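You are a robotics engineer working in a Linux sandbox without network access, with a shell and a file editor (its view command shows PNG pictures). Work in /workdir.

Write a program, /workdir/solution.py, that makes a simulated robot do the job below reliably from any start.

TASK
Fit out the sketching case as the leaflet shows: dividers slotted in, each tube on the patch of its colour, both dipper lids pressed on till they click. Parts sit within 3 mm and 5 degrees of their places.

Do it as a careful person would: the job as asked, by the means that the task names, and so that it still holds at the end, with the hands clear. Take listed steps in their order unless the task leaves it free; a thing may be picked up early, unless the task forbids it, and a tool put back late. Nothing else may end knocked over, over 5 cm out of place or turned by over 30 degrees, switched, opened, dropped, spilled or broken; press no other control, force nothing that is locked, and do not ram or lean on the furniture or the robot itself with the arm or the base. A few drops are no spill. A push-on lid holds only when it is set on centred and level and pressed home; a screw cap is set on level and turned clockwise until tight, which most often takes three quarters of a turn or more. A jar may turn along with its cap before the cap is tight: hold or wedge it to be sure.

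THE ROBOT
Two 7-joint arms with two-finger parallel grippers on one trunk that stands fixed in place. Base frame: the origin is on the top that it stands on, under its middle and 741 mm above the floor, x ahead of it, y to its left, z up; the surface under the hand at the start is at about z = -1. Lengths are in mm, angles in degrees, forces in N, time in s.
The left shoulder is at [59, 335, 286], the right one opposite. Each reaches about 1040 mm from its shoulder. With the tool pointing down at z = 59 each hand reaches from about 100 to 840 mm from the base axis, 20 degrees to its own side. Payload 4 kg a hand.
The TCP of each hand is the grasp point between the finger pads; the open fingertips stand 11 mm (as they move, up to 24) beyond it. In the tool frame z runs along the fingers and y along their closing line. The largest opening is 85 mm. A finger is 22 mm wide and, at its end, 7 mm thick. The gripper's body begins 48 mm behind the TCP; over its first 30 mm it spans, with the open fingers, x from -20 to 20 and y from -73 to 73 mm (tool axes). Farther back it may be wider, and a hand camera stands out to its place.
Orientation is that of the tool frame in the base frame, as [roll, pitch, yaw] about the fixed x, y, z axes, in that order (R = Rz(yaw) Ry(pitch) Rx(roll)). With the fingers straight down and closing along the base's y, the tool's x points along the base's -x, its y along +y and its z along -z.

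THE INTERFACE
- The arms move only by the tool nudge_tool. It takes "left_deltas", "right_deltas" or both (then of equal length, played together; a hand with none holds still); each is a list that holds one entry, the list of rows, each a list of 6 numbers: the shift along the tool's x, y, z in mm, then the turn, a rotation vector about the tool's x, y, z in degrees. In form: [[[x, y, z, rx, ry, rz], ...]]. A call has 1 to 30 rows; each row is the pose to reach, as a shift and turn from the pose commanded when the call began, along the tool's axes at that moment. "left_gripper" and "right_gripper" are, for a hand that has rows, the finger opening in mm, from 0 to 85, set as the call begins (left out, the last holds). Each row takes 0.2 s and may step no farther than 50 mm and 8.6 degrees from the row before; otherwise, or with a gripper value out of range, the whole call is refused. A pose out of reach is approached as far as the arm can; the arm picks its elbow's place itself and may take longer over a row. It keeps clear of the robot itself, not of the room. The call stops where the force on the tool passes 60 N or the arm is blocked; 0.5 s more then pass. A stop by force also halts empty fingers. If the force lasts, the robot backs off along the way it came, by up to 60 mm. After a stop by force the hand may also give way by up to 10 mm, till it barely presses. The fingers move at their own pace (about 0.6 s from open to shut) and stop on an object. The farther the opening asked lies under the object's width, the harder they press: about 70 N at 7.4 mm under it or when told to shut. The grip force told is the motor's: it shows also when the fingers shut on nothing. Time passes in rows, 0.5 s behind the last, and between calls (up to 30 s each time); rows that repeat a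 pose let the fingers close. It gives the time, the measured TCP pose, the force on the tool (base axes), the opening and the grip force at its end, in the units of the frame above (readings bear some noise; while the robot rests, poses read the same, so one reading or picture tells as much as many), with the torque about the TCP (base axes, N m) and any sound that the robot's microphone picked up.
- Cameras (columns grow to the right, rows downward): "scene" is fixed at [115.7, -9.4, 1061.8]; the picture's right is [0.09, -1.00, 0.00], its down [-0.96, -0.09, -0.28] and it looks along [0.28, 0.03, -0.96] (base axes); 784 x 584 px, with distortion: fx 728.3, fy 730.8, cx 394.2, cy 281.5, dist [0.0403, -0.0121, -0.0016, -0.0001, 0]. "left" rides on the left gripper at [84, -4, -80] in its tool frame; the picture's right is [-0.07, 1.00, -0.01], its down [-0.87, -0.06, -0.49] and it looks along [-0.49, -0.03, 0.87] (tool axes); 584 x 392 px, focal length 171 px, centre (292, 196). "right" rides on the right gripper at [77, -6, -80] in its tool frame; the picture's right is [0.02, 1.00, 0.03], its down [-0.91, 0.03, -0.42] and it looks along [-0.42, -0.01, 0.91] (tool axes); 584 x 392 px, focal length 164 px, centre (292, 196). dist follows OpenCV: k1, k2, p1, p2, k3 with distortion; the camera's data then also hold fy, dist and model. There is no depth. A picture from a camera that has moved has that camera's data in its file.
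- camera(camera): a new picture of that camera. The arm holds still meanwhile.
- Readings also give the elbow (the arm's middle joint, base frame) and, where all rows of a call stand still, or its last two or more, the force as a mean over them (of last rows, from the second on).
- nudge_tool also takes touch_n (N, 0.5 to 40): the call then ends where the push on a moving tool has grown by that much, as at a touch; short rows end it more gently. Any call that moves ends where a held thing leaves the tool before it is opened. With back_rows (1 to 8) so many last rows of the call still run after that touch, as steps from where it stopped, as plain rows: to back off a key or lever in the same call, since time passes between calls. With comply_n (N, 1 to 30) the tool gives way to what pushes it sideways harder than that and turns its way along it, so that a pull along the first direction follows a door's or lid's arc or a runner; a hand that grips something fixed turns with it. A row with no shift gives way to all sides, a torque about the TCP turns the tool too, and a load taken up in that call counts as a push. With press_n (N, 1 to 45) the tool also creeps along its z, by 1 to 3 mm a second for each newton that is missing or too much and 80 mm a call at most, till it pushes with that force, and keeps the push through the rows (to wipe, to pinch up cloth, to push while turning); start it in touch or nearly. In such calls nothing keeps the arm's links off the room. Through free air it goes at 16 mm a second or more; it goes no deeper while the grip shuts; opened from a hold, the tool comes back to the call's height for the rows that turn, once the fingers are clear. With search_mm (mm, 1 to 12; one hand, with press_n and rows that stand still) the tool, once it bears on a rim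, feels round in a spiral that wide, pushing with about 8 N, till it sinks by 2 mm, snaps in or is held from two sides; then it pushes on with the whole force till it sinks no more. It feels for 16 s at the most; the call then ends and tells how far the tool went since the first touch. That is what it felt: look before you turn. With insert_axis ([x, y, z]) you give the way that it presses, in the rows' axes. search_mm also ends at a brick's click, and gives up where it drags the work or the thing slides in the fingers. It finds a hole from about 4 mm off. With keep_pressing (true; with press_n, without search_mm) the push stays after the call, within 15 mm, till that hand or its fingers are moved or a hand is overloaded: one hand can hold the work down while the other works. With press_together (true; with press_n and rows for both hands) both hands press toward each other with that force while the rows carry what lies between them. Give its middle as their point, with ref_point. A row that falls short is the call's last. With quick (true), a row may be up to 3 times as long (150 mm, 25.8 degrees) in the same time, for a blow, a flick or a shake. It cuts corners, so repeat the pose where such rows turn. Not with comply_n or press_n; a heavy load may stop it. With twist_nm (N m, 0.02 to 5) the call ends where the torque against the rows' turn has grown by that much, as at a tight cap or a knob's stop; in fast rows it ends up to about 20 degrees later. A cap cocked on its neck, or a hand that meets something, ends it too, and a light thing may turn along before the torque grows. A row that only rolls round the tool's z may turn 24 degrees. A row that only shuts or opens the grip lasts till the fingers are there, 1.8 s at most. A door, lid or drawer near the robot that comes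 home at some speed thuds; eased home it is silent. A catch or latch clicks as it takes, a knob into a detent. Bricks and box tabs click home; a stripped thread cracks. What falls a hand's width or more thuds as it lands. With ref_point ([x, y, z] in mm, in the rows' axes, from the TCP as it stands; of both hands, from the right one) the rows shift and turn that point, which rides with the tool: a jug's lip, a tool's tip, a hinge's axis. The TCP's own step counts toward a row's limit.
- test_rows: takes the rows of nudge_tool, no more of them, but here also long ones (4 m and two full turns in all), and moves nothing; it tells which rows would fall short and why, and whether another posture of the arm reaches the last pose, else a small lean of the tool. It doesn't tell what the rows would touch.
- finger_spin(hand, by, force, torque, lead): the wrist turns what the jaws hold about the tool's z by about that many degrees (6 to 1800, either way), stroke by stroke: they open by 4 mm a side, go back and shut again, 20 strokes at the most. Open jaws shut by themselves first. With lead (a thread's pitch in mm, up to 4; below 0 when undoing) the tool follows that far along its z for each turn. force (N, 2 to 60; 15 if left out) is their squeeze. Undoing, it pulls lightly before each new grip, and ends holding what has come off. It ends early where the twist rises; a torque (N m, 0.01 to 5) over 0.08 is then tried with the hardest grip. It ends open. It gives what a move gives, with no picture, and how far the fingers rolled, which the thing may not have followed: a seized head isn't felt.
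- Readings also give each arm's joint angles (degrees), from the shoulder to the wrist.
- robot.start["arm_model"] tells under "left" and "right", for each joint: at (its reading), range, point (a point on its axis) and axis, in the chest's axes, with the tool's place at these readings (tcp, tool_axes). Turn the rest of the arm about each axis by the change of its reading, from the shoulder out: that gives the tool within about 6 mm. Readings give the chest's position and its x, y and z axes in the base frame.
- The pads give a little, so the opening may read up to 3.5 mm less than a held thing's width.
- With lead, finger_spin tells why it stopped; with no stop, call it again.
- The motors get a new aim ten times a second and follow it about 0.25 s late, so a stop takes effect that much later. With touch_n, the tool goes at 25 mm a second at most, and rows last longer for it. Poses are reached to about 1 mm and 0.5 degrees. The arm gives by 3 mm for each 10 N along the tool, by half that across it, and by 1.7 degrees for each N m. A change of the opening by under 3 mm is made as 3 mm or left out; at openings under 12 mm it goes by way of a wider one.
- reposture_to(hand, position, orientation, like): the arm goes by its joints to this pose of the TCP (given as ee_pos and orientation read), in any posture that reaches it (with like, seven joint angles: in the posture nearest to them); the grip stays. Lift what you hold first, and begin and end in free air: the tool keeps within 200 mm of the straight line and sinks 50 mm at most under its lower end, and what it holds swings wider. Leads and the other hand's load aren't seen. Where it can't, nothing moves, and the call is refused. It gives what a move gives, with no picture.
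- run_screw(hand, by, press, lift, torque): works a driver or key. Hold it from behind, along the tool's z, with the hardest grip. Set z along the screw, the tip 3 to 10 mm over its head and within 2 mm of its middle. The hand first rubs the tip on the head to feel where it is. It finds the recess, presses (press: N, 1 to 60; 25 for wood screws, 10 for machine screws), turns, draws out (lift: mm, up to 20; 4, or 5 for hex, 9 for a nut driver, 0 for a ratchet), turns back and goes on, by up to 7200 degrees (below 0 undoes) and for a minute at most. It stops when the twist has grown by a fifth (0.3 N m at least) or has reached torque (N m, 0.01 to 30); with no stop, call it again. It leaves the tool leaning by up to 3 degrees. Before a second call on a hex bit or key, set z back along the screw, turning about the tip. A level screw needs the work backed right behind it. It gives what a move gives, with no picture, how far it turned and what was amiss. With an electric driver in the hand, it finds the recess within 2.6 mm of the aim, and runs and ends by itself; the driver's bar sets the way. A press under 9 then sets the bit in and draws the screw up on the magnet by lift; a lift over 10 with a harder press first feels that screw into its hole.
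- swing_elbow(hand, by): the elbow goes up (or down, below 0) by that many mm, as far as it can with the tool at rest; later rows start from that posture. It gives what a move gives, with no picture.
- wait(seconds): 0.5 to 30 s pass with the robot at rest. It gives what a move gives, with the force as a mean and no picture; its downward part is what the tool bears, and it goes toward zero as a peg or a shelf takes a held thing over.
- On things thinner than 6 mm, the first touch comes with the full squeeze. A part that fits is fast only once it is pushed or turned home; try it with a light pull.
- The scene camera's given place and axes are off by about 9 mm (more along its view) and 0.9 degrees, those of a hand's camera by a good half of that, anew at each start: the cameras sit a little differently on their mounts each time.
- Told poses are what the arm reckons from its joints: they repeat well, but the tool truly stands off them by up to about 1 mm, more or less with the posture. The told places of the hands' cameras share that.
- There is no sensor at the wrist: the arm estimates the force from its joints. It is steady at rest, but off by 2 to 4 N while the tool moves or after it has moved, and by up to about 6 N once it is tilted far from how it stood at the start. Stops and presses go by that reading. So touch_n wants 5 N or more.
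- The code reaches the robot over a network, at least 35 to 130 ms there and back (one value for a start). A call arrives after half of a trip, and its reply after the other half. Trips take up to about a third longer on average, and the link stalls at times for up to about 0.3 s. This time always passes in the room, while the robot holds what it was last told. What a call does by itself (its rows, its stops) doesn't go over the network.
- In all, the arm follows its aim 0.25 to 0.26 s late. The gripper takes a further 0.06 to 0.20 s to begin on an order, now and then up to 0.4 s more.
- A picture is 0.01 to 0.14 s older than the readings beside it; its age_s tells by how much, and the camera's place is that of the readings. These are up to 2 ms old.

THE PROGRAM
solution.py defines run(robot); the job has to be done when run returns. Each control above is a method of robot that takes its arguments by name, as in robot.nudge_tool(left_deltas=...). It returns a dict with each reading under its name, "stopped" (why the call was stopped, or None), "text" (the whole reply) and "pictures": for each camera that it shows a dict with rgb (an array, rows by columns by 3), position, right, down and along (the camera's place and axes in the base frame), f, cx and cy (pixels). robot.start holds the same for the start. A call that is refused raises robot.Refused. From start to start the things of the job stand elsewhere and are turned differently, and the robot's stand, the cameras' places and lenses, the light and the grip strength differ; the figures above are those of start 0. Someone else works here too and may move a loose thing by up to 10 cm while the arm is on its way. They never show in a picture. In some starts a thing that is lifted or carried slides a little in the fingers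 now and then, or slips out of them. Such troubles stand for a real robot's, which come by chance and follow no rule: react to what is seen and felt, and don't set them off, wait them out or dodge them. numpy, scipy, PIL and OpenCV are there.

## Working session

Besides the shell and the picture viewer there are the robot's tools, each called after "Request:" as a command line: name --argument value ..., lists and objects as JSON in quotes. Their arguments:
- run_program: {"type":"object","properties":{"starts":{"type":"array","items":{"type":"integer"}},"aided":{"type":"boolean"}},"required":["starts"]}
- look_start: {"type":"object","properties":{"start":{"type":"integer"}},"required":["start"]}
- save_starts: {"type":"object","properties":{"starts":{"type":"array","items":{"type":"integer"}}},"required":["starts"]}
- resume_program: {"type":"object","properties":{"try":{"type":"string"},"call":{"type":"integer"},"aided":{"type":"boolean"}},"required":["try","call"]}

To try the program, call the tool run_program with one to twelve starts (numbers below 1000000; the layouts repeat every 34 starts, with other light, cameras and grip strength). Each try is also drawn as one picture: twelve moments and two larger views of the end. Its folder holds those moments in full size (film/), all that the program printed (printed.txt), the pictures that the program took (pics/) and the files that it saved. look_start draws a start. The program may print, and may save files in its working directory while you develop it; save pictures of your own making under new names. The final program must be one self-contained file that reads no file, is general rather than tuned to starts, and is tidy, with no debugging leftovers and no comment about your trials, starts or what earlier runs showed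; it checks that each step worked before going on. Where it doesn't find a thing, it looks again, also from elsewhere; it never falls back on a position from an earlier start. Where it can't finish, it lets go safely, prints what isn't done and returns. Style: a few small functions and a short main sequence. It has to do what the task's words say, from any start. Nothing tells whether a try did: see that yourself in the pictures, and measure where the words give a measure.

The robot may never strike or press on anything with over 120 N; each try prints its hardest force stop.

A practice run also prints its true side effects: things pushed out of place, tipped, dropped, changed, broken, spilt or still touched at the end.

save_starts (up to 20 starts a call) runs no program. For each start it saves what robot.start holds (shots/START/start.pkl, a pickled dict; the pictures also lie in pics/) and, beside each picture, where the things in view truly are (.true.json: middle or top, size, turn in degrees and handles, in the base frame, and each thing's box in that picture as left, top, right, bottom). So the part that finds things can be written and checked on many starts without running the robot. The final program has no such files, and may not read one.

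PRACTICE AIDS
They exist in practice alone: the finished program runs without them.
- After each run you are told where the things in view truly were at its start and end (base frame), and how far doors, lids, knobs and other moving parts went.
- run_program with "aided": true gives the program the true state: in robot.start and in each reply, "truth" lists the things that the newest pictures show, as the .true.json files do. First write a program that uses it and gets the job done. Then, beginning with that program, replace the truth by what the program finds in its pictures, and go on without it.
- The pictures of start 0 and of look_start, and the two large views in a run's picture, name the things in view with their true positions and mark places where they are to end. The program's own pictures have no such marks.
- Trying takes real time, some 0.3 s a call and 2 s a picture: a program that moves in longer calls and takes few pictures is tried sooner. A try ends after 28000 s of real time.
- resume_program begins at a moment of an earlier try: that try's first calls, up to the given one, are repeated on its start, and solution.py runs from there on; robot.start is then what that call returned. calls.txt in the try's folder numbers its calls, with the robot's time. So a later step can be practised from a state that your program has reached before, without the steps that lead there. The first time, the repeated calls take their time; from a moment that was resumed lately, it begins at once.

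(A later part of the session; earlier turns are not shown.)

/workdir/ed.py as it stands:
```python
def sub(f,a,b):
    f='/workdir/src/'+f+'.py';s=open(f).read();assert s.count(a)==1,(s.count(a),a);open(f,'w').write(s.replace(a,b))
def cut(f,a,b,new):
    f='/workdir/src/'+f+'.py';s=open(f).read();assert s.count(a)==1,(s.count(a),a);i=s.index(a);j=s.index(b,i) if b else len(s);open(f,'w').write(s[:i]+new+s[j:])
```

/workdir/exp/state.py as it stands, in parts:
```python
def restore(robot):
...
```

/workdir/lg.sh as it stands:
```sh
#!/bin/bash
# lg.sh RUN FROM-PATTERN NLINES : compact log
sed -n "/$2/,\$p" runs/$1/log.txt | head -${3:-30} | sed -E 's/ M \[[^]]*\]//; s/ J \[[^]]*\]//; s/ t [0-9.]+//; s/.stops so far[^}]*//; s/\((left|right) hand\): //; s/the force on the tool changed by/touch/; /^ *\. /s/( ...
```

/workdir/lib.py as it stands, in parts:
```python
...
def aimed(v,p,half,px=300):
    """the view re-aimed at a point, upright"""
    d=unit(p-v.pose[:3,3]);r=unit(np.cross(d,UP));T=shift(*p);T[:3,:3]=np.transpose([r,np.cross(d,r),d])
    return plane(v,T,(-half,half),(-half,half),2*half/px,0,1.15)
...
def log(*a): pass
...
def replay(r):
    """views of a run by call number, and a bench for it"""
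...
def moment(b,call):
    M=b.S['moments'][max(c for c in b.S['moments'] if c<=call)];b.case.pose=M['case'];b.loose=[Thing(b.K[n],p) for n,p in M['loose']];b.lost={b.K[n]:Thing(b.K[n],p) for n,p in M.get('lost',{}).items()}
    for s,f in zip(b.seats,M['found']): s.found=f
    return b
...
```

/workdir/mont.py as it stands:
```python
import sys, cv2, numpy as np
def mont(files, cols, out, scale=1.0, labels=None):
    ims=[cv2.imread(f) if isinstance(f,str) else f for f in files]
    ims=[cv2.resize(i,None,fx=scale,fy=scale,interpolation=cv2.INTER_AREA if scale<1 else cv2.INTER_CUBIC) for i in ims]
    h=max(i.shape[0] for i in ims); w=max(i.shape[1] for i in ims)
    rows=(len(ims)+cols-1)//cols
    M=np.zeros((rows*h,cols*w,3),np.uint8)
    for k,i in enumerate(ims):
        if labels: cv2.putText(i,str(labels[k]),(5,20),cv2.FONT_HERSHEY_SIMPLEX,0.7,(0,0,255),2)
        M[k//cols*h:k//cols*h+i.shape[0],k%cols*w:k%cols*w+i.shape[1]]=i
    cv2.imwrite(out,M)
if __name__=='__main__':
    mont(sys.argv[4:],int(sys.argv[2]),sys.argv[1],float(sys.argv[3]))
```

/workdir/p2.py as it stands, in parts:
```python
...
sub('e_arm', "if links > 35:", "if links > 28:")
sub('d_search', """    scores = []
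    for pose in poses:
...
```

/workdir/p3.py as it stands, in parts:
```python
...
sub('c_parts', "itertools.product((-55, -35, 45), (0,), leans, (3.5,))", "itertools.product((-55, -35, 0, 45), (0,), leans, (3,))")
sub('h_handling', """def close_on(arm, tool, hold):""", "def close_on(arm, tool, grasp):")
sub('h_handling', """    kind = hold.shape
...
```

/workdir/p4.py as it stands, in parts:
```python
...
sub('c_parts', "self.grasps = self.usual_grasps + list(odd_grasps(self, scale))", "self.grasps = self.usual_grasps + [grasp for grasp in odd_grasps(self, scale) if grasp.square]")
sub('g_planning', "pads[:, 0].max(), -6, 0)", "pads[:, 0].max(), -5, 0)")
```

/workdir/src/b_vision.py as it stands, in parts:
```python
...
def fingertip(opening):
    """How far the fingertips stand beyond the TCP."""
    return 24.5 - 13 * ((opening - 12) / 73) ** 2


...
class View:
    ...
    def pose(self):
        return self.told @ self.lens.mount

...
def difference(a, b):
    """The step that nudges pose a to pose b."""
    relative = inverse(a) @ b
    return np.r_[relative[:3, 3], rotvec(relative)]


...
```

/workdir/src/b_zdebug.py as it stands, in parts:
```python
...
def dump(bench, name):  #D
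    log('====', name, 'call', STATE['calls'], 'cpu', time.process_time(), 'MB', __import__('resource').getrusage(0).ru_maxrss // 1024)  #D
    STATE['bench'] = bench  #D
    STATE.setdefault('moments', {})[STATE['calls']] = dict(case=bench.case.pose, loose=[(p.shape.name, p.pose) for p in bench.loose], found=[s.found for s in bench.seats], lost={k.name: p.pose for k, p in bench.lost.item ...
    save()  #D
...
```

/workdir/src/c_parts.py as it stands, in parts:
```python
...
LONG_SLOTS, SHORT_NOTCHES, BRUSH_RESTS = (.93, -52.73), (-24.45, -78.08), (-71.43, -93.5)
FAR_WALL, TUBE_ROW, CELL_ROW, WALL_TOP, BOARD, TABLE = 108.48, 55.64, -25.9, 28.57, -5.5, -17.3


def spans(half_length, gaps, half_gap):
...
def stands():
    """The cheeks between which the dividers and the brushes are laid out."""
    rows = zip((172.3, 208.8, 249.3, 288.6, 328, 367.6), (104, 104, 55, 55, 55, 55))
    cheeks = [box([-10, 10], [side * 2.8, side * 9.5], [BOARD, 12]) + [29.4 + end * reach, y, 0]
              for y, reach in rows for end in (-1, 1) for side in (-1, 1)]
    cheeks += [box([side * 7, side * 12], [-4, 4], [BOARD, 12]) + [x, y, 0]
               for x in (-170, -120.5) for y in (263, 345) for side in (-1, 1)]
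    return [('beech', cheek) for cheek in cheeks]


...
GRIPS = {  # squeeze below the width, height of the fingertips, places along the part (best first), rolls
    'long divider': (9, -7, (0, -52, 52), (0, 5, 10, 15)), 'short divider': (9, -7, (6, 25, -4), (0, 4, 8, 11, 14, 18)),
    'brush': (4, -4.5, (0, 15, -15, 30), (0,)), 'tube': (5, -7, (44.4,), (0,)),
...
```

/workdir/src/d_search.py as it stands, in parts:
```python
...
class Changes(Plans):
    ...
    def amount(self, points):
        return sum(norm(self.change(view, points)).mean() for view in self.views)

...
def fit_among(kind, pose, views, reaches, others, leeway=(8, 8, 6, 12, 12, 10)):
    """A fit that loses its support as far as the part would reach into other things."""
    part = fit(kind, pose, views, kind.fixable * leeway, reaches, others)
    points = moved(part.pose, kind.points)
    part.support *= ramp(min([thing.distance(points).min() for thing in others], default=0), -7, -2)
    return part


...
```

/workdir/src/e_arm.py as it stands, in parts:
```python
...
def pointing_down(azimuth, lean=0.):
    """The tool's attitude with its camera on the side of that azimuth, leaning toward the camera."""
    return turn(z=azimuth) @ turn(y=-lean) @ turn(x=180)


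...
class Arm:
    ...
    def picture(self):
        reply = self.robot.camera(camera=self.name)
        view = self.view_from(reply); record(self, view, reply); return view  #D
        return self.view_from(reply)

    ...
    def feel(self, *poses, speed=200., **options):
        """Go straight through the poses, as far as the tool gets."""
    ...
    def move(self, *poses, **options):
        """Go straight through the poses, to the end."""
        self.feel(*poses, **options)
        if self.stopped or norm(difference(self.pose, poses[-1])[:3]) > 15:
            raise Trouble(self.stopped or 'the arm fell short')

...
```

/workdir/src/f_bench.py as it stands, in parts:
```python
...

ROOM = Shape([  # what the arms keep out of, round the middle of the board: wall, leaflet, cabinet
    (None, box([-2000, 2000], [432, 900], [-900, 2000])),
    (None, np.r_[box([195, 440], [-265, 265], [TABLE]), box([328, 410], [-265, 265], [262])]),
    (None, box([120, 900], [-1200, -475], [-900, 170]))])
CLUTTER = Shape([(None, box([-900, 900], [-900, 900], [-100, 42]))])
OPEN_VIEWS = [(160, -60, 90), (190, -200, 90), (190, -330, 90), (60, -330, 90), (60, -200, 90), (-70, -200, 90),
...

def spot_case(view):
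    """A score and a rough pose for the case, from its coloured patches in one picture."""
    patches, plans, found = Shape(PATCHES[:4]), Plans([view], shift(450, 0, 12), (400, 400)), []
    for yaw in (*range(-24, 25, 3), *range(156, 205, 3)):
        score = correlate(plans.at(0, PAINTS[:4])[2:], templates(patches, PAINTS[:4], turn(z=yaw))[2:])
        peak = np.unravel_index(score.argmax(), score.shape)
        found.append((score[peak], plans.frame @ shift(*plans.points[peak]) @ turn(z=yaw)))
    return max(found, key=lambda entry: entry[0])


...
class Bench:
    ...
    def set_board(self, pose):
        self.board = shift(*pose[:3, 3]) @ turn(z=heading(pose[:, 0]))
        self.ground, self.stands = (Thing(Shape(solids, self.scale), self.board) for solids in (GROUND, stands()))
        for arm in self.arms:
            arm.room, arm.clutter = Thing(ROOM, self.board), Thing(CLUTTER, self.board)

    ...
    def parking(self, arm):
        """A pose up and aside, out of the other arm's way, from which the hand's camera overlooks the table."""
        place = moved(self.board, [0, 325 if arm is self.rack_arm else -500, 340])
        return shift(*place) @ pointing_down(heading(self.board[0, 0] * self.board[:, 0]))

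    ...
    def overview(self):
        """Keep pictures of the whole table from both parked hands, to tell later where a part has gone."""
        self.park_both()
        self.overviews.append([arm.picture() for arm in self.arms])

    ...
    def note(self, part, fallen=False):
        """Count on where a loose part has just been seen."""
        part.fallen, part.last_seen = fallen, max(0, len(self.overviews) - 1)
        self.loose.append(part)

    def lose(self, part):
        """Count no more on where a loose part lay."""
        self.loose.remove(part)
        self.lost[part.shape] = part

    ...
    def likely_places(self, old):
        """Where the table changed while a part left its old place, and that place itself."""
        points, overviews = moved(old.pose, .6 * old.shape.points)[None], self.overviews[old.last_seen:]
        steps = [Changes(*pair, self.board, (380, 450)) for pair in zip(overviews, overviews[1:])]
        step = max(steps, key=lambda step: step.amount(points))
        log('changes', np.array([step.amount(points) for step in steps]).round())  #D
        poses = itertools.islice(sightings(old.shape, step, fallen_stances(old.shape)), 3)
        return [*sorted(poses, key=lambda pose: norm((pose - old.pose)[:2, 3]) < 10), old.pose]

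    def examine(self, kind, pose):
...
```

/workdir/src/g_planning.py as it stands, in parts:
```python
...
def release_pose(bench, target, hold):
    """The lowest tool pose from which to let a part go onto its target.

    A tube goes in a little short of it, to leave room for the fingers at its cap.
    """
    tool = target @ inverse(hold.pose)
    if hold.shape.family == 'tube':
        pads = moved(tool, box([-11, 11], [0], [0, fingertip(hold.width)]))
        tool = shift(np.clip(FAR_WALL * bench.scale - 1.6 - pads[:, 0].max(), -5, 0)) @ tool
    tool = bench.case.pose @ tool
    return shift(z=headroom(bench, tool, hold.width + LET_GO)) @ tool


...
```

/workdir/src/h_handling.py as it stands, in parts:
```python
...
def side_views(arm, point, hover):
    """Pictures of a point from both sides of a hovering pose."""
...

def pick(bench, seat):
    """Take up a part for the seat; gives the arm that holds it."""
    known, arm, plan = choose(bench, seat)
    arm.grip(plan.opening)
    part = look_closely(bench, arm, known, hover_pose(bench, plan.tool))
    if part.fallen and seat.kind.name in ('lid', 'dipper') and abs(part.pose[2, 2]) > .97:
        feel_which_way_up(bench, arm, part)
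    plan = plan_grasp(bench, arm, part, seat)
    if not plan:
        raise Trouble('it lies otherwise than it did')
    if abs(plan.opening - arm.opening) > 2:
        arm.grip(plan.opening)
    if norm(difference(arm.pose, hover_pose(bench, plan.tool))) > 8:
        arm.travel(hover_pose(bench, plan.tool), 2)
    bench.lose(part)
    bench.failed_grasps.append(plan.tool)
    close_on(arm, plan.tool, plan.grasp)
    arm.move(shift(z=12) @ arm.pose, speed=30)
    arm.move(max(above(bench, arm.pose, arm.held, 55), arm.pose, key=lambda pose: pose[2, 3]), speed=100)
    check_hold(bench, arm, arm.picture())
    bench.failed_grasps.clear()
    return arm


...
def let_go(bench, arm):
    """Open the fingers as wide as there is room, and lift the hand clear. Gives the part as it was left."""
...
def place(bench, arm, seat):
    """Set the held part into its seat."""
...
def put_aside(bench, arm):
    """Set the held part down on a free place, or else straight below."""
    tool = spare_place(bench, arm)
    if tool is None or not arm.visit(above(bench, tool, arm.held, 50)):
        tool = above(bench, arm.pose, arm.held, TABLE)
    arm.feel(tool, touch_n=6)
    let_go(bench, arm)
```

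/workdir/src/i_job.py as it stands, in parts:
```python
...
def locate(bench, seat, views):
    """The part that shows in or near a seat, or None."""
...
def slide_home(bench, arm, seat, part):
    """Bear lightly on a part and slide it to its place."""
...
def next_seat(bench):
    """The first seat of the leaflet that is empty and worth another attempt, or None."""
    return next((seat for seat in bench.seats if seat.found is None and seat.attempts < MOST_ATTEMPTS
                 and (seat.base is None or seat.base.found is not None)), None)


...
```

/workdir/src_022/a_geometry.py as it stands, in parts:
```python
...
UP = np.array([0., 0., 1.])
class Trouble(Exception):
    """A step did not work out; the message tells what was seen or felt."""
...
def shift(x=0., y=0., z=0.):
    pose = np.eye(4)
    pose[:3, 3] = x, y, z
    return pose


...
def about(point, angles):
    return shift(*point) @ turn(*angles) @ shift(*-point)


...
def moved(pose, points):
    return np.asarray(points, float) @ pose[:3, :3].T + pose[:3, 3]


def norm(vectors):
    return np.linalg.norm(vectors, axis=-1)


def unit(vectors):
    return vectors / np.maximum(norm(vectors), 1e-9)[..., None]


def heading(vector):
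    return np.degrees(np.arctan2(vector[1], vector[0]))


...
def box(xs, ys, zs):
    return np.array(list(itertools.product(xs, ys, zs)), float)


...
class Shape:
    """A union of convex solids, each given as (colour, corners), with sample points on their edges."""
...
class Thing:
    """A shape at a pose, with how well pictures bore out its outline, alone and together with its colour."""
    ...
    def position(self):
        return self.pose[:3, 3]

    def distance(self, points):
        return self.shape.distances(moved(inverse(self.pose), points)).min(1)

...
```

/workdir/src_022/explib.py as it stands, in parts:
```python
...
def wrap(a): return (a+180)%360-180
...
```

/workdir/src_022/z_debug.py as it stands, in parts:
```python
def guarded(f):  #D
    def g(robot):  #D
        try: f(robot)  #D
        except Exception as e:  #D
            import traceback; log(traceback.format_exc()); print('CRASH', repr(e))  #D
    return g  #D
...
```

```bash
cd /workdir && grep -E "^(examined|TROUBLE|changes|found|  not)" runs/023_start7/log.txt | sed -n '22,200p' | grep -v "^found\|^ not" | cut -c1-170 | uniq -c | head -30; cat t15.py
```

```text
      1 changes [10.]
      1 examined [31. 45. 33.] [217, 219, 221, 223] short divider [28.2 26.1 12.2] yaw 0.1 tilt [ 0.3 -0.2] support 0.72 true [-2. -0. 0.] tilt 0
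      1 TROUBLE short divider it needs a better grip
      1 changes [232.]
      1 examined [ 34. 126. -6.] [253, 255, 257, 259] short divider [ 33.7 125.5 13. ] yaw -0.3 tilt [1.8 0. ] support 0.58 true [ -18. -155. -1.] tilt 0
      6 TROUBLE short divider neither hand can take it
      1 TROUBLE white tube it needs a better grip
      1 changes [352.]
      1 examined [-215. 46.5 -6. ] [297, 299, 301, 303] white tube [-215.3 47.9 -8.7] yaw 83.7 tilt [-166. 41.] support 0.68 true [-1. 0. 5.] tilt 7
      1 TROUBLE yellow tube it needs a better grip
      1 changes [283.]
      1 examined [ -2. -322.5 -6. ] [484, 486, 488, 490] yellow tube [ 0.7 -326.3 3.9] yaw -0.1 tilt [-52.3 163.1] support 0.63 true [ 0. -1. 3.] tilt 7
      1 TROUBLE yellow tube it needs a better grip
      1 changes [23.]
      1 examined [ 5.5 -339. 33. ] [519, 521, 523, 525] yellow tube [ 0.7 -327.2 4.3] yaw 0.0 tilt [-30.7 168.5] support 0.68 true [ 0. -2. 3.] tilt 7
      2 TROUBLE lid it does not sit as it should
      1 TROUBLE lid it does not go down into its seat
      1 changes [92.]
      1 examined [ 10. -342. 33.] [1003, 1005, 1007, 1009] lid [ 0.1 -327.2 1.2] yaw -179.7 tilt [0.4 0.1] support 0.71 None
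      1 TROUBLE lid it does not sit as it should
      1 TROUBLE lid it needs a better grip
      1 changes [121.]
      1 examined [ -6.5 -304.5 33. ] [1196, 1198, 1200, 1202] lid [ -18.8 -286.9 1.3] yaw 48.3 tilt [ 0.1 -0.4] support 0.71 None
      1 TROUBLE lid it does not sit as it should
      1 TROUBLE lid it does not go down into its seat
      1 changes [133.]
      1 examined [ 10. -342. 33.] [1403, 1405, 1407, 1409] lid [ -0. -327.3 1.2] yaw 44.8 tilt [ 0.2 -0.3] support 0.69 None
from lib import *
from multiprocessing import Pool
def one(r):
    b=replay(r);armed(moment(b,min(b.S['moments'])));line=[];t=time.time()
    for seat in b.seats:
        try:
            for a in sorted(b.arms,key=lambda a:a.pose[2,3]): b.park(a)
            part,arm,(cost,g,tool,op)=choose(b,seat)
            arm.opening=op;h=hover_pose(b,tool);n=len(side_views(arm,part.position,h));arm.travel(h,2);b.loose.remove(part)
            arm.held=g.hold;arm.move(above(b,tool,g.hold,55));T=way_in(b,arm,seat,g.hold,tool)[1];st=T is None
            if st: arm.travel(above(b,spare_place(b,arm),g.hold,50))
            else: carry(b,arm,seat)
            arm.held=None
            if cost>25 or st or n==0 or arm is not b.arms_for(part.position)[0]: line.append('%s%s%d%s%s t%d'%(seat.kind.name[:3],arm.name[0].upper(),cost,'*'*(2-n),'S'*st,tilt(tool)))
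        except Trouble as e:
            line.append(seat.kind.name+':'+str(e))
            for a in b.arms: a.held=None
        seat.found=seat.pose
    print(r,*line,'%.0fs'%(time.time()-t),len(b.hist),sep='  ',flush=True)
def latest():
    R={}
    for f in sorted(glob.glob('/workdir/runs/*/state.pkl')):
        r=f.split('/')[-2]
        if r>'016' and r.split('start')[1].isdigit(): R[int(r.split('start')[1])%34]=r
    return R
if __name__=='__main__':
    R=latest();Pool(2).map(one,[R[int(a)] for a in sys.argv[1:] or sorted(R)],1)
```

```bash
cd /workdir && for s in 7 9 11; do grep -vE "^ *\. " runs/023_start$s/log.txt | grep -B6 "tube it needs a better" | grep -E "^(hold|truehold|TROUBLE|gripped|plan)" | cut -c1-120 | sed -E 's/ slid.* w / w /'; done | head -60; for s in 4 6 7 9 11; do echo; echo start $s; grep -E "^trueseat .* tube|^down .* tube" runs/023_start$s/log.txt | head -22 | sed -E 's/trueseat \w+ tube//; s/down (\w)\w+ tube \[ *(\S+) +(\S+) +(\S+) .*/\n\1 \2 z\4:/; s/([0-9]\.[0-9])[0-9]+/\1/g; s/ yaw / y/; s/ tilt / t/' | tr -d '\n' | sed -E 's/([wgbry] -?[0-9.]+ z)/\n\1/g'; done
```

```text
plan right 54.44 46.68 tilt 9.13
gripped white tube 0.12 40.0
hold [ 0.19 0.07 -0.03 0. 0.61 -0.15] 0.53 w 0.12 40.1
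truehold white tube [ 1.24 0.86 -3.64] tilt 9 9.03
TROUBLE white tube it needs a better grip
plan right 2.18 30.57 tilt 1.45
gripped yellow tube 0.13 49.6
hold [ 0.22 -0.44 -0.2 -0. 0.55 0.18] 0.53 w 0.13 50.1
truehold yellow tube [-1.74 -1.26 -2.79] tilt 7 9.11
TROUBLE yellow tube it needs a better grip
gripped yellow tube 0.13 51.4
hold [-0.46 0.14 0.37 0.02 0.62 -0.01] 0.69 w 0.13 50.7
truehold yellow tube [-0.63 -1. -3.24] tilt 7 9.08
hold [ 0.19 -0.22 0.74 0. 0.59 -0.12] 0.73 w 0.13 50.8
truehold yellow tube [-1.25 -1.5 -3.29] tilt 5 7.61
TROUBLE yellow tube it needs a better grip
plan right 122.51 25.51 tilt 12.65
plan left 64.48 30.39 tilt 22.98
gripped blue tube 0.41 32.8
hold [ 0.29 -0.08 1.14 -0.07 1.34 -0.22] 0.77 w 0.41 32.6
truehold blue tube [-0.6 1.86 -4.11] tilt 31 27.18
TROUBLE blue tube it needs a better grip
gripped red tube 0.29 32.7
hold [-0.5 -0.03 0.11 -0.01 0.64 0.67] 0.64 w 0.29 32.4
truehold red tube [-0.08 0.09 -3.35] tilt 5 8.81
hold [-0.21 -0.03 0.36 0.01 0.45 0.37] 0.69 w 0.29 32.7
truehold red tube [-0.89 -1.29 -3.23] tilt 7 7.46
TROUBLE red tube it needs a better grip
plan right 55.46 42.39 tilt 8.67
gripped red tube 0.71 18.5
hold [ 0. -0.52 0.04 -0. 0.55 -0.05] 0.52 w 0.71 18.3
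truehold red tube [ 0.35 0.89 -3.74] tilt 8 8.91
TROUBLE red tube it needs a better grip

start 4

w -3.3 z0.6: [-2.6 -1.3 4.3] y-0.0 t7 [0.8 1.8 4.0] y0.9 t7 [-0.5 -1.1 4.4] y2.9 t7 [-0.3 0.9 4.2] y-0.0 t7
g -5.2 z0.8: [-4.5 -0.1 5.1] y1.0 t7 [1.2 0.3 4.5] y0.9 t7
b -4.4 z0.5: [-3.0 1.1 5.1] y-2.0 t7 [ 0.4 -2.8 4.3] y-2.9 t7 [-0.1 0.1 4.6] y3.0 t7
r -4.7 z1.3: [-3.6 -1.1 5.2] y1.0 t7 [0.1 0.6 4.4] y0.0 t7
y -4.6 z1.5: [-4.9 0.2 5.9 ] y0.1 t7 [0.0 4.1 4.2] y1.0 t7 [ 0.5 -1.9 4.2] y-1.9 t7 [-1.1 -0.9 4.4] y-0.9 t7 [-1.1 -0.0 3.9 ] y1.1 t7 [0.1 0.9 4.4] y0.1 t7
start 6

w -3.9 z0.4: [-2.9 1.7 1.5] y-0.4 t7 [ 0.2 -0.1 1.7] y-2.4 t7
g -3.6 z0.5: [-2.2 2.0 1.5] y-1.3 t7 [ 0.2 -2.9 1.3] y-2.4 t7 [ 0.1 -0.0 1.1] y1.5 t7
b -3.1 z0.1: [-1.9 -0.4 4.3] y0.6 t7 [ 1.0 -0.8 4.3] y-0.2 t7
r -3.9 z0.2: [-2.3 -1.1 1.2] y-0.4 t7 [ 1.1 -1.7 0.7] y1.6 t7
y -3.4 z0.8: [-1.7 -2.1 1.0] y-0.3 t7 [1.0 0.1 0.7 ] y1.6 t7 [-0.0 -1.2 1.4] y-2.2 t7 [-0.5 -1. 1.4] y1.7 t7 [ 1.1 -1.5 1.1] y-0.2 t7 [ 0.7 -2.3 1.1] y1.7 t7 [ 1.1 -0.0 1.0] y1.7 t7
start 7

w -5.0 z0.1: [-3.8 0.0 4.6] y-0.7 t7 [1.0 1.6 4.2] y-2.6 t7
g -4.6 z0.7: [-2.5 -0.6 3.1] y0.6 t7 [ 0.5 -2.4 2.8] y0.5 t7
b -4.4 z0.5: [-3.8 0.5 4.6] y-0.7 t7 [0.1 0.6 4.4] y-1.6 t7
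r -4.4 z0.8: [-2.4 -0.8 3.1] y0.5 t7 [ 0.7 -1.2 3.1] y1.5 t7
y -3.6 z3.9: [-2.3 2.8 3.2] y-2.4 t7 [ 0.7 -0.1 2.8] y-2.7 t7 [0.9 0.5 2.8 ] y-1.9 t7 [ 0.6 -2.3 2.7] y1.0 t7 [0.8 0.7 2.6] y-1.9 t7 [ 0.5 -2.1 2.6] y2.0 t7 [ 0.7 -0.0 2.5] y-2.9 t7
start 9

w -4.2 z3.2: [-4.2 -2.2 4.4] y1.2 t7 [-0.5 -0.2 3.7] y2.2 t7
g -4.5 z1.3: [-3.2 -1.9 3.9] y1.2 t7 [ 0.3 -1.1 3.5 ] y3.3 t7
b -4.7 z1.8: [-2.8 0.4 4.4 ] y-0.3 t7 [ 0.0 -0.4 4.0] y-5.3 t7 [ 0.6 -5.4 3.8] y2.6 t7 [ 0.8 -0.6 3.8] y4.6 t7 [ 0.0 -0.4 3.9] y-2.3 t7
r -5.2 z1.: [-4.1 -2.6 3.6 ] y0.2 t7 [-1.0 2.9 3.5] y2.3 t7 [-0.5 -0.2 3.1] y-3.6 t7 [-0.2 -0.0 3.6] y4.2 t7
y -4.4 z0.9: [-3.0 -0.9 3.7] y0.2 t7 [-1.1 2.7 3.6] y2.3 t7 [-0.6 -4.1 3.6 ] y-5.7 t7 [ 0.5 -1.3 3.5] y4.2 t7
start 11

w -3.0 z0.7: [-3.3 -1.4 4.9] y1.4 t7 [ 0.6 -0.1 4.3] y2.6 t7
g -4.2 z1.: [-3.3 0.6 4.8] y-1.4 t7 [0.5 0.4 4.2] y0.5 t7
b -4.1 z1.2: [-2.0 0.1 3.6] y0.9 t7 [ 1.9 -0.3 3.0] y-3.1 t7 [ 0.9 -0.0 3.2] y-1.0 t7
r -3.8 z0.5: [-3.4 0.8 4.5] y-1.4 t7 [-0.3 0.4 4.4 ] y1.5 t7
y -3.7 z1.7: [-2.0 2.1 3.4] y-1.0 t7 [ 0.5 -2.6 3.3] y-4.0 t7 [-0. 2.4 3.4 ] y0.9 t7 [-0.0 1.3 3.1] y-1.0 t7 [0.3 0.3 4.5] y2.7 t7 [0.3 0.7 4.4] y0.7 t7 [-0.8 0.2 4.6] y-1.2 t7 [-0.8 0.6 4.6] y1.7 t7
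```

```bash
cd /workdir && cat mkresume.py exp/one.py ed.py; grep "^====" runs/023_start9/log.txt | head -12 | cut -c1-40; grep "^====" runs/023_start4/log.txt | sed -n 7,12p | cut -c1-40; grep -n "class Thing" -A12 src/a_geometry.py; grep -n "^def " src/a_geometry.py | cut -c1-90
```

```text
"""python3 mkresume.py RUN [CALL] -> exp/state.py with restore(robot)"""
import sys,pickle,base64,glob
r=sys.argv[1];n=int(r.split('start')[1].split('_')[0])
S=pickle.load(open(f'runs/{r}/state.pkl','rb'));S.pop('seen');M=S.pop('moments',{})
if len(sys.argv)>2: k=max(c for c in M if c<=int(sys.argv[2]));S.update(M[k]);print('state of call',k)
if 'model' not in S:
    st=pickle.load(open(f'shots/{n}/start.pkl','rb'));S['model']=st['arm_model'];S['chest']=st['chest position']
open('exp/state.py','w').write('''
def restore(robot):
    import base64
    S=pickle.loads(base64.b64decode(%r))
    robot.start['arm_model']=S['model'];robot.start['chest position']=S['chest']
    b=Bench.__new__(Bench);b.arms=l,r=Arm(robot,'left'),Arm(robot,'right');l.partner,r.partner=r,l
    b.scale=sc=S['scale'];b.set_board(S['board']);b.case=Thing(Shape(empty_case(),sc),S['case']);b.ground=Thing(Shape(GROUND,sc),b.board);b.seats=leaflet(sc)
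    b.K=K={x.kind.name:x.kind for x in b.seats};b.loose=[Thing(K[n],p) for n,p in S.get('loose',())]
    for x,f in zip(b.seats,S.get('found',())): x.found=f
    b.rack_arm,b.open_arm=(l,r) if b.board[0,0]>0 else (r,l);b.lost={K[n]:Thing(K[n],p) for n,p in S.get('lost',{}).items()};b.failed_grasps=[];b.overviews=[]
    for a in b.arms: a.lens.mount,a.lens.balance=S['lens'][a.name]
    STATE['calls']=0
    return b
'''%base64.b64encode(pickle.dumps(S)).decode())
def run(robot):
    b=restore(robot);dump(b,'x');b.overview();b.arms_for=lambda p:b.arms[:1]
    arm=pick(b,next(s for s in b.seats if s.kind.name=='blue tube'))
run=guarded(run)
def sub(f,a,b):
    f='/workdir/src/'+f+'.py';s=open(f).read();assert s.count(a)==1,(s.count(a),a);open(f,'w').write(s.replace(a,b))
def cut(f,a,b,new):
    f='/workdir/src/'+f+'.py';s=open(f).read();assert s.count(a)==1,(s.count(a),a);i=s.index(a);j=s.index(b,i) if b else len(s);open(f,'w').write(s[:i]+new+s[j:])
==== long divider call 63 cpu 86.11 MB 3
==== long divider call 91 cpu 88.0 MB 32
==== short divider call 119 cpu 89.85 MB
==== short divider call 147 cpu 91.29 MB
==== short divider call 226 cpu 98.67 MB
==== short divider call 253 cpu 100.11 M
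==== white tube call 280 cpu 101.55 MB 3
==== green tube call 319 cpu 103.29 MB 3
==== blue tube call 359 cpu 105.96 MB 32
==== retry call 384 cpu 111.06 MB 320
==== red tube call 475 cpu 142.88 MB 320
==== retry call 500 cpu 145.35 MB 320
==== white tube call 228 cpu 96.81 MB 32
==== green tube call 295 cpu 100.97 MB 3
==== blue tube call 334 cpu 104.29 MB 32
==== red tube call 387 cpu 108.72 MB 324
==== yellow tube call 426 cpu 111.58 MB 
==== dipper call 499 cpu 117.95 MB 324
134:class Thing:
135-    """A shape at a pose, with how well pictures bore out its outline, alone and together with its colour."""
136-
137-    def __init__(self, shape, pose):
138-        self.shape, self.pose, self.outlined, self.support = shape, pose, 0., 0.
139-        self.fallen, self.last_seen = False, 0
140-
141-    @property
142-    def position(self):
143-        return self.pose[:3, 3]
144-
145-    def distance(self, points):
146-        return self.shape.distances(moved(inverse(self.pose), points)).min(1)
26:def shift(x=0., y=0., z=0.):
32:def turn(x=0., y=0., z=0.):
38:def about(point, angles):
42:def rotvec(pose):
46:def inverse(pose):
50:def moved(pose, points):
54:def norm(vectors):
58:def unit(vectors):
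62:def heading(vector):
66:def wrap(angle):
70:def ramp(value, zero, one):
74:def swing(a, b):
80:def cheapest(options):
84:def box(xs, ys, zs):
88:def lathe(*rings, sides=24):
```

```bash
cd /workdir && cp -r src src_023 && cat > /tmp/e.py <<'E'
import sys;sys.path.insert(0,'/workdir')
from ed import *
cut('c_parts',"    rows = zip((172.3","    cheeks += [box([side * 7","""    cheeks = [box([-10, 10], [side * 2.8, side * 9.5], [BOARD, 12]) + slot for slot in STAND_SLOTS for side in (-1, 1)]
""")
sub('c_parts',"-5.5, -17.3\n","""-5.5, -17.3
STAND_SLOTS = np.r_[box([-74.6, 133.4], [172.3, 208.8], [0]), box([-25.6, 84.4], [249.3, 288.6, 328, 367.6], [0])]
""")
sub('c_parts',"(0, 4, 8, 11, 14, 18)","(0, 4, 8, 12, 16, 20)")
cut('f_bench',"ROOM = Shape([","CLUTTER = ","")
sub('f_bench','''def spot_case(view):''','''def room(scale):
    """What the arms keep out of, round the middle of the board: the wall at its nearest, the leaflet, the cabinet."""
    return Shape([(None, box([-2000, 2000], [max(410, 385 * scale + 28.5), 900], [-900, 2000])),
                  (None, np.r_[box([195, 440], [-265, 265], [TABLE]), box([328, 410], [-265, 265], [262])]),
                  (None, box([120, 900], [-1200, -475], [-900, 170]))])


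def spot_case(view):''')
sub('f_bench',"Thing(ROOM, self.board)","Thing(room(self.scale), self.board)")
sub('f_bench',"[0, 325 if","[0, 315 if")
sub('d_search',"""default=0), -7, -2)
""","""default=0), -7, -2)
    part.support *= not any(thing.shape is kind and thing.distance(part.position[None]) < 1 for thing in others)
""")
sub('d_search','as far as the part would reach into other things.','as far as the part would reach into other things, or be one of them.')
sub('a_geometry',"self.fallen, self.last_seen = False, 0","self.fallen, self.set_aside, self.last_seen = False, False, 0")
sub('f_bench',"""        return [*sorted(poses, key=lambda pose: norm((pose - old.pose)[:2, 3]) < 10), old.pose]
""","""        poses = sorted(poses, key=lambda pose: norm((pose - old.pose)[:2, 3]) < 10)
        return [old.pose, *poses] if old.set_aside or step.amount(points) < 40 else [*poses, old.pose]
""")
sub('h_handling',"""    arm.feel(tool, touch_n=6)
    let_go(bench, arm)
""","""    arm.feel(tool, touch_n=6)
    part = let_go(bench, arm)
    part.set_aside = True
    bench.note(part)
    bench.lose(part)
""")
sub('h_handling','''def pick(bench, seat):''','''def comes_away(arm):
    """Lift the held part a little, unless it sticks; tells whether it came."""
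    start, load = arm.pose, arm.force[2]
    arm.feel(shift(z=12) @ start, speed=25, touch_n=10)
    if arm.force[2] > load - 7:
        return True
    arm.feel(start, speed=25)
    return False


def work_free(bench, arm):
    """Tip up the other end of a divider that is wedged askew in a stand, and turn it straight."""
    part, slots = Thing(arm.held.shape, arm.pose @ arm.held.pose), moved(bench.board, bench.scale * STAND_SLOTS)
    slot, skew = slots[part.distance(slots).argmin()], wrap(2 * (heading(part.pose[:, 0]) - heading(bench.board[:, 0]))) / 2
    if part.distance(slot[None]) < 8:
        tipped = shift(z=2.5) @ about(slot, 9 * unit(np.cross(part.position - slot, UP))) @ arm.pose
        arm.feel(tipped, about(slot, -np.clip(skew, -7, 7) * UP) @ tipped, speed=5)


def pick(bench, seat):''')
sub('h_handling',"""    arm.move(shift(z=12) @ arm.pose, speed=30)
""","""    if not comes_away(arm):
        log('STUCK')  #D
        work_free(bench, arm)
        if not comes_away(arm):
            let_go(bench, arm)
            raise Trouble('it is stuck')
""")
sub('g_planning',"pads[:, 0].max(), -5, 0)","pads[:, 0].max(), -6.5, 0)")
E
python3 /tmp/e.py && grep -n "ROOM" src/*.py lib.py; grep -n "\broom\b" src/*.py | grep -v "\.room" | cut -c1-100 | head; cat src/z_debug.py; cat > exp/one.py <<'E'
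def run(robot):
    b=restore(robot);dump(b,'x');b.overview()
    seat=next_seat(b);arm=pick(b,seat);part=place(b,arm,seat);kind=seat.kind;home=seat.pose;sc=b.scale
    rng=np.random.default_rng(1)
    def see():
        views=[arm.picture()]+side_views(arm,moved(b.case.pose,home[:3,3]),arm.pose);seat.pose=home
        p=locate(b,seat,views);return p,difference(b.case.pose@home,p.pose)[[0,1,5]]
    part,d=see();log('EXP first',d)
    for along,height,lean,st in [(-33,5,0,0),(-33,5,0,10),(-20,7.5,0,0)]:
        kind.straddle=st;kind.pressing=shift(along*sc,0,height*sc)@pointing_down(0,lean)@shift(z=-fingertip(st))
        for goal in [(0,0,0),(-3,2.5,0),(0,-2,0),(-3,0,2),(0,0,-1)]:
            seat.pose=shift(*goal[:2])@about(home[:3,3],goal[2]*UP)@home
            slide_home(b,arm,seat,part);old=d;part,d=see();log('EXP',along,st,'want',goal-old,'miss',d-goal)
run=guarded(run)
E
```

```text
src/e_arm.py:34:    """One arm: its readings, its model, and moves that keep clear of the room and o
src/f_bench.py:10:def room(scale):
src/g_planning.py:43:    A tube goes in a little short of it, to leave room for the fingers at its c
src/g_planning.py:84:        if floor < -3 or room < -1 and finger_room(firm, tool, width, width + s
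src/g_planning.py:86:        return (16 - spare) / 2 + 2 * max(0, 4 - room) ** 2 + 60 * ramp(floor, 
src/g_planning.py:122:        room = min(thing.distance(moved(spot, footprint)).min() for thing in t
src/g_planning.py:123:        if room > 5 and (place[0] > -200 or yaw % 180 == 90):
src/g_planning.py:124:            spots.append((abs(place[0]) / 40 - min(room, 30), spot, place[2]))
src/g_planning.py:151:            room = min(hands_gap(relative, hold.width + extra, grasp.hold.widt
src/g_planning.py:152:            options += [(grasp.cost - min(room, 15), grasp, relative)] * int(r
def guarded(f):  #D
    def g(robot):  #D
        try: f(robot)  #D
        except Exception as e:  #D
            import traceback; log(traceback.format_exc()); print('CRASH', repr(e))  #D
    return g  #D
run = guarded(run)  #D
```

```bash
cd /workdir && sed -i 's/^def room(scale)/def furniture(scale)/; s/Thing(room(self.scale)/Thing(furniture(self.scale)/' src/f_bench.py && python3 mkresume.py 023_start9 319 && python3 build.py exp/state.py exp/one.py && (python3 t15.py > /tmp/t15.txt 2>&1 &)
```

```text
state of call 319
1925 lines
```

Request:
resume_program --try "023_start9" --call 319 --aided true

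```text
start 9: the program ran to its end; ended at 817 s after 239 calls; force stops 0; side effects: none; picture: runs/024_start9/film.png
truly, at the start (base frame, mm): long divider middle [496.0, 198.0, 25.0], turned 2.0 degrees; long divider middle [495.0, 234.0, 25.0], turned -178.0 degrees; short divider middle [493.0, 274.0, 25.0], turned -178.0 degrees; short divider middle [484.0, 305.0, 25.0], turned -172.0 degrees; short divider middle [491.0, 351.0, 25.0], turned 2.0 degrees; short divider middle [489.0, 390.0, 25.0], turned 2.0 degrees; yellow gouache tube middle [467.0, -321.0, 18.0], turned 157.0 degrees; red gouache tube middle [536.0, -293.0, 18.0], turned -5.0 degrees; blue gouache tube middle [277.0, -335.0, 8.0], turned 8.0 degrees; green gouache tube middle [629.0, -299.0, 18.0], turned -15.0 degrees; white gouache tube middle [409.0, -294.0, 18.0], turned 156.0 degrees; water dipper middle [642.0, -193.0, 21.0], turned -70.0 degrees; travel brush middle [343.0, 314.0, 19.0], turned 92.0 degrees; water dipper middle [541.0, -196.0, 21.0], turned 59.0 degrees; travel brush middle [294.0, 312.0, 19.0], turned 92.0 degrees; round sponge middle [485.0, -209.0, 19.0]
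truly, at the end (base frame, mm): long divider middle [463.0, 28.0, 23.0], turned -88.0 degrees; long divider middle [410.0, 26.0, 23.0], turned 92.0 degrees; short divider middle [490.0, -50.0, 23.0], turned 2.0 degrees; short divider middle [489.0, 2.0, 23.0], turned 2.0 degrees; short divider middle [486.0, 54.0, 23.0], turned 2.0 degrees; short divider middle [484.0, 106.0, 23.0], turned 2.0 degrees; yellow gouache tube middle [466.0, -320.0, 18.0], turned 158.0 degrees; red gouache tube middle [535.0, -291.0, 18.0], turned -5.0 degrees; blue gouache tube middle [277.0, -335.0, 8.0], turned 8.0 degrees; green gouache tube middle [526.0, -23.0, 24.0], turned -88.0 degrees; white gouache tube middle [520.0, -74.0, 24.0], turned -85.0 degrees; water dipper middle [640.0, -190.0, 21.0], turned -69.0 degrees; travel brush middle [335.0, 314.0, 19.0], turned 93.0 degrees; water dipper middle [539.0, -194.0, 21.0], turned 60.0 degrees; travel brush middle [286.0, 311.0, 19.0], turned 93.0 degrees; round sponge middle [483.0, -207.0, 19.0]
```

```bash
cd /workdir && grep -E "^(EXP|trueseat|down)" runs/024_start9/log.txt | sed 's/trueseat green tube/T/' | tr '\n' ' ' | sed 's/ T /\nT /g' | cut -c1-150; echo; cat /tmp/t15.txt
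```

```text
down green tube [-3.06 0.32 1.15 0.03 0.04 0.07] short 0.7
T [-2.16 -1.64 3.85] yaw 0.26 tilt 7 EXP first [-3.36 0.1 -0.37]
T [ 2.74 -2.88 3.2 ] yaw 0.26 tilt 7 EXP -33 0 want [ 3.36 -0.1 0.37] miss [ 1.72 -1.4 -1.56]
T [2.88 0.12 3.19] yaw 2.26 tilt 7 EXP -33 0 want [-4.72 3.9 1.56] miss [ 5.32 -2.26 2.5 ]
T [ 3.83 -0.93 3.06] yaw 5.26 tilt 7 EXP -33 0 want [-2.32 -2.24 -2.5 ] miss [2.41 2.77 3.53]
T [4.96 2.02 2.92] yaw 4.26 tilt 7 EXP -33 0 want [-5.41 -0.77 -1.53] miss [6.66 1.88 2.87]
T [5.01 3.02 2.91] yaw 6.26 tilt 7 EXP -33 0 want [-3.66 -1.88 -5.87] miss [4.53 3.37 7.96]
T [6. 2.97 2.78] yaw 2.26 tilt 7 EXP -33 10 want [-4.53 -3.37 -6.96] miss [4.51 2.98 3.71]
T [ 5.86 -0.02 2.79] yaw 1.26 tilt 7 EXP -33 10 want [-7.51 -0.48 -3.71] miss [ 8.07 -1.08 -0.84]
T [6.94 1.93 2.65] yaw 3.26 tilt 7 EXP -33 10 want [-5.07 -3.42 0.84] miss [5.58 4.31 4.24]
T [6.89 0.93 2.66] yaw 2.26 tilt 7 EXP -33 10 want [-8.58 -2.31 -2.24] miss [9.18 1.75 0.79]
T [6.89 0.93 2.66] yaw -0.74 tilt 7 EXP -33 10 want [-6.18 -1.75 -3.79] miss [6.23 1.26 1.42]
T [ 6.75 -2.07 2.67] yaw 0.26 tilt 7 EXP -20 0 want [-6.23 -1.26 -0.42] miss [ 5.9 -0.03 -2.3 ]
T [6.89 0.93 2.66] yaw -2.74 tilt 7 EXP -20 0 want [-8.9 2.53 2.3 ] miss [ 9.2 -1.39 -0.88]
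T [ 6.75 -2.07 2.67] yaw -0.74 tilt 7 EXP -20 0 want [-6.2 -3.11 0.88] miss [ 6.47 1.97 -2.52]
T [7.88 0.88 2.53] yaw -1.74 tilt 3 EXP -20 0 want [-9.47 0.03 4.52] miss [ 9.69 1.4 -3.19]
T [ 7.79 -1.12 2.54] yaw -0.74 tilt 7 EXP -20 0 want [-6.69 -1.4 0.19] miss [ 6.72 0.4 -1.61] 

022_start1  greL2 t8  bluR28 t23  13s  102
023_start0  whiR61S t24  yelL1 t2  dipL3 t0  lidR36 t3  lidL4 t23  23s  106
022_start2  bluL3 t1  yelL1 t2  dipL3* t0  dipL3* t0  lidL0 t0  19s  109
019_start3  greR89S t36  16s  113
023_start4  whiR30 t1  greR27 t1  bluR27 t3  yelR25 t12  13s  104
022_start5  greL3 t1  tapR30 t12  21s  102
023_start6  bluR31 t17  dipL3 t0  spoL32* t5  25s  102
023_start7  whiR54S t9  bluL2 t8  15s  101
018_start8  redR4* t10  16s  105
023_start9  bluL64S t22  15s  105
023_start11  bluL7* t2  redR55S t8  yelL3 t1  lidL0 t0  20s  111
022_start10  greR39 t1  bluL66*S t29  yelL1 t0  dipL3 t0  lidL3 t19  soaL5 t0  bruL28* t45  28s  113
022_start12  bluR60S t21  yelL2 t1  tapL5 t0  19s  106
022_start14  whiL39 t29  bluR61S t20  dipL3* t0  spoL7 t0  31s  107
022_start15  whiR27 t8  greL1* t1  bluL1* t1  dipL3 t0  21s  105
016_start16  yelL28* t16  lidL0 t0  spoL7 t0  26s  108
016_start17  whiL3 t6  bluR64S t24  lidL0 t0  24s  99
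016_start18  whiL2 t8  bluL25 t1  lidL20 t11  17s  103
022_start20  whiR33 t26  dipL4 t1  16s  100
022_start19  lidL46* t14  32s  100
016_start22  greR28 t27  bluL24* t6  yelL21 t2  18s  106
022_start21  greR60S t8  bluL2 t11  spoR34 t30  25s  103
016_start25  bluR59S t18  14s  102
022_start23  bluR62S t20  spoL7 t0  22s  112
019_start26  bluL4 t6  yelL1* t0  14s  109
016_start27  yelL2* t5  lidL3 t0  14s  101
022_start32  bluL32 t15  redR57S t8  lidL0 t0  lidL0* t0  tapL5* t0  24s  108
```

```bash
cd /workdir && ./lg.sh 023_start9 "down red tube" 24 120 | grep -v picture; ./lg.sh 023_start6 "down green tube" 22 120 | grep -v picture
```

```text
down red tube [-5.27 -0.21 1. 0. 0.14 -0.08] short 0.19
 . 545 r [82.3 52.7 32.7] az 179.4 [-0.0 -1.1 ] F [-0.3 -0.3 -0.6] w 17.6 0.1  
 . 546 r [82.5 52.8 84.9] az 179.5 [-0.0 -1.1 ] F [ 0.9 -0.7 -1.5] w 17.6 0.1  
trueseat red tube [-4.15 -2.63 3.6 ] yaw 0.23 tilt 7
 . 548 r [82.7 52.8 85.1] az 179.4 [-0.0 -1.1 ] F [ 0.9 -0.7 -1.6] w 12.4 0.0  
 . 549 r [51.0 53.3 85.3] az -179.6 [ 0.0 -2.5 ] F [ 1.7 -1.2 -0.6] w 12.4 0.0  
 . 550 r [50.9 53.3 49.0] az -179.6 [-0.0 -2.5 ] F [ 0.6 -0.4 -0.7] w 12.4 0.0  
 . 551 r [51.7 53.2 45.2] az -179.6 [-0.1 -2.6 ] F [-0.7 -2.3 2.7] w 12.8 0.1  
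 . 552 r [52. 53.0 43.8] az -179.6 [-0.0 -2.8 ] F [ 0. -2.3 6.2] w 12.8 0.7  
 . 553 r [55.4 54.2 43.8] az -179.6 [-0.0 -2.6 ] F [-2.6 -2.6 6. ] w 12.8 0.9  
 . 554 r [55.8 54.3 43.8] az -179.5 [-0.3 -2.5 ] F [-3.2 -1.9 6. ] w 12.8 1.0  
 . 555 r [56.5 54.2 44.0] az -179.5 [-0.4 -2.4 ] F [-2.3 -1.7 2.2] w 12.8 1.0  
 . 556 r [57.4 53.6 84.5] az -179.5 [-0.4 -2.4 ] F [ 0.3 -1.4 -2.1] w 12.4 0.1  
 . 558 r [ 83.4 -11.1 93.6] az -179.5 [ 0.2 -0.3] F [ 0.4 1.4 -0.6] w 12.4 0.1  
 . 560 r [ 82.4 119.6 94.5] az -179.5 [ 0. -0.2] F [-0.6 -1.6 -1.8] w 12.4 0.1  
case [ 0.13 0.35 -0.27 -0.06 0.01 -0.11] support 0.53
SEAT red tube [-2.43 3.04 0.61 -0.02 -0.17 4.04] support 0.55 [0.55 0.57]
trueseat red tube [-1.08 2.95 3.54] yaw 2.33 tilt 7
 . 562 r [ 82.5 119.2 94.8] az -179.5 [ 0.1 -0.2] F [-0.6 -1.4 -1.8] w 12.4 0.2  
 . 563 r [53.7 57.6 85.7] az -175.6 [ 0.2 -2.2] F [ 1.4 -0.8 -0.3] w 12.4 0.1  
down green tube [-3.61 0.08 0.52 0.15 0.04 -0.01] short 0.01
 . 333 r [ 97.8 -55.3 34.7] az 179.3 [ 0.1 -1.8 ] F [-0.6 1.3 0.1] w 19.6 0.0  
 . 334 r [ 97.9 -54.8 85.8] az 179.3 [ 0.1 -1.9 ] F [-0.3 -1.1 -2. ] w 19.6 0.1  
trueseat green tube [-2.25 2.03 1.53] yaw -1.37 tilt 7
 . 336 r [ 97.9 -54.8 85.5] az 179.3 [ 0.1 -1.8 ] F [-0.3 -1.1 -2. ] w 12.8 0.0  
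 . 337 r [ 67.1 -55.6 88.5] az 179.9 [ 0.1 -2.4] F [0.4 0.8 1.1] w 12.8 0.1  
 . 338 r [ 66.0 -54.9 51.5] az 179.9 [ 0.1 -2.3] F [ 0.7 -0.6 0.6] w 12.8 0.1  
 . 339 r [ 66.6 -54.6 46.1] az -179.7 [ 0.0 -2.7 ] F [-0.4 -0.5 2. ] w 12.8 0.1  
 . 340 r [ 67.3 -54.5 45.9] az -179.8 [ 0.1 -3. ] F [-0.9 -0.2 7.3] w 12.8 0.1  
 . 341 r [ 68.9 -54.9 45.6] az -179.7 [ 0.1 -2.8 ] F [-2.7 0.2 5. ] w 12.8 0.0  
 . 342 r [ 69.3 -54.8 45.7] az -179.7 [-0.0 -2.4 ] F [-1.8 0.4 6.3] w 12.8 0.0  
 . 343 r [ 70.0 -54.8 45.7] az -179.7 [-0.1 -2.3 ] F [-2.4 1.3 3. ] w 12.8 0.3  
 . 344 r [ 70.4 -55.1 84.4] az -179.7 [-0.1 -2.2 ] F [-0.1 -0.1 0. ] w 12.8 0.1  
 . 346 r [95.9 10.7 94.9] az -179.7 [-0.2 0.1] F [-0.9 -0.1 -0.6] w 12.8 0.2  
 . 348 r [ 96.7 -120. 95.1] az -179.8 [-0. -0.] F [1.4 1.1 1.4] w 12.8 0.1  
case [-0.04 0.17 -0.11 0.01 -0. 0.07] support 0.53
SEAT green tube [-1.49 -2.42 0.57 0.03 0.14 -3.74] support 0.46 [0.46 0.47]
trueseat green tube [ 0.21 -2.98 1.34] yaw -2.43 tilt 7
```

```bash
cd /workdir && cat > t40.py <<'E'
from lib import *
ims=[];names=[]
for r,name,ns in [('023_start9','red tube',(547,557,558,560)),('023_start6','green tube',(335,345,347,349))]:
    b=replay(r);moment(b,ns[-1]+60);seat=next(s for s in b.seats if s.kind.name==name)
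    for n in ns:
        n=min(b.N,key=lambda k:abs(k-n-.1));ims.append(aimed(b.V[n],moved(b.case.pose,seat.pose[:3,3]),62,360));names.append(n)
mont(ims,4,'v/s.png',1,names)
E
python3 t40.py
```

```text
(no output)
```

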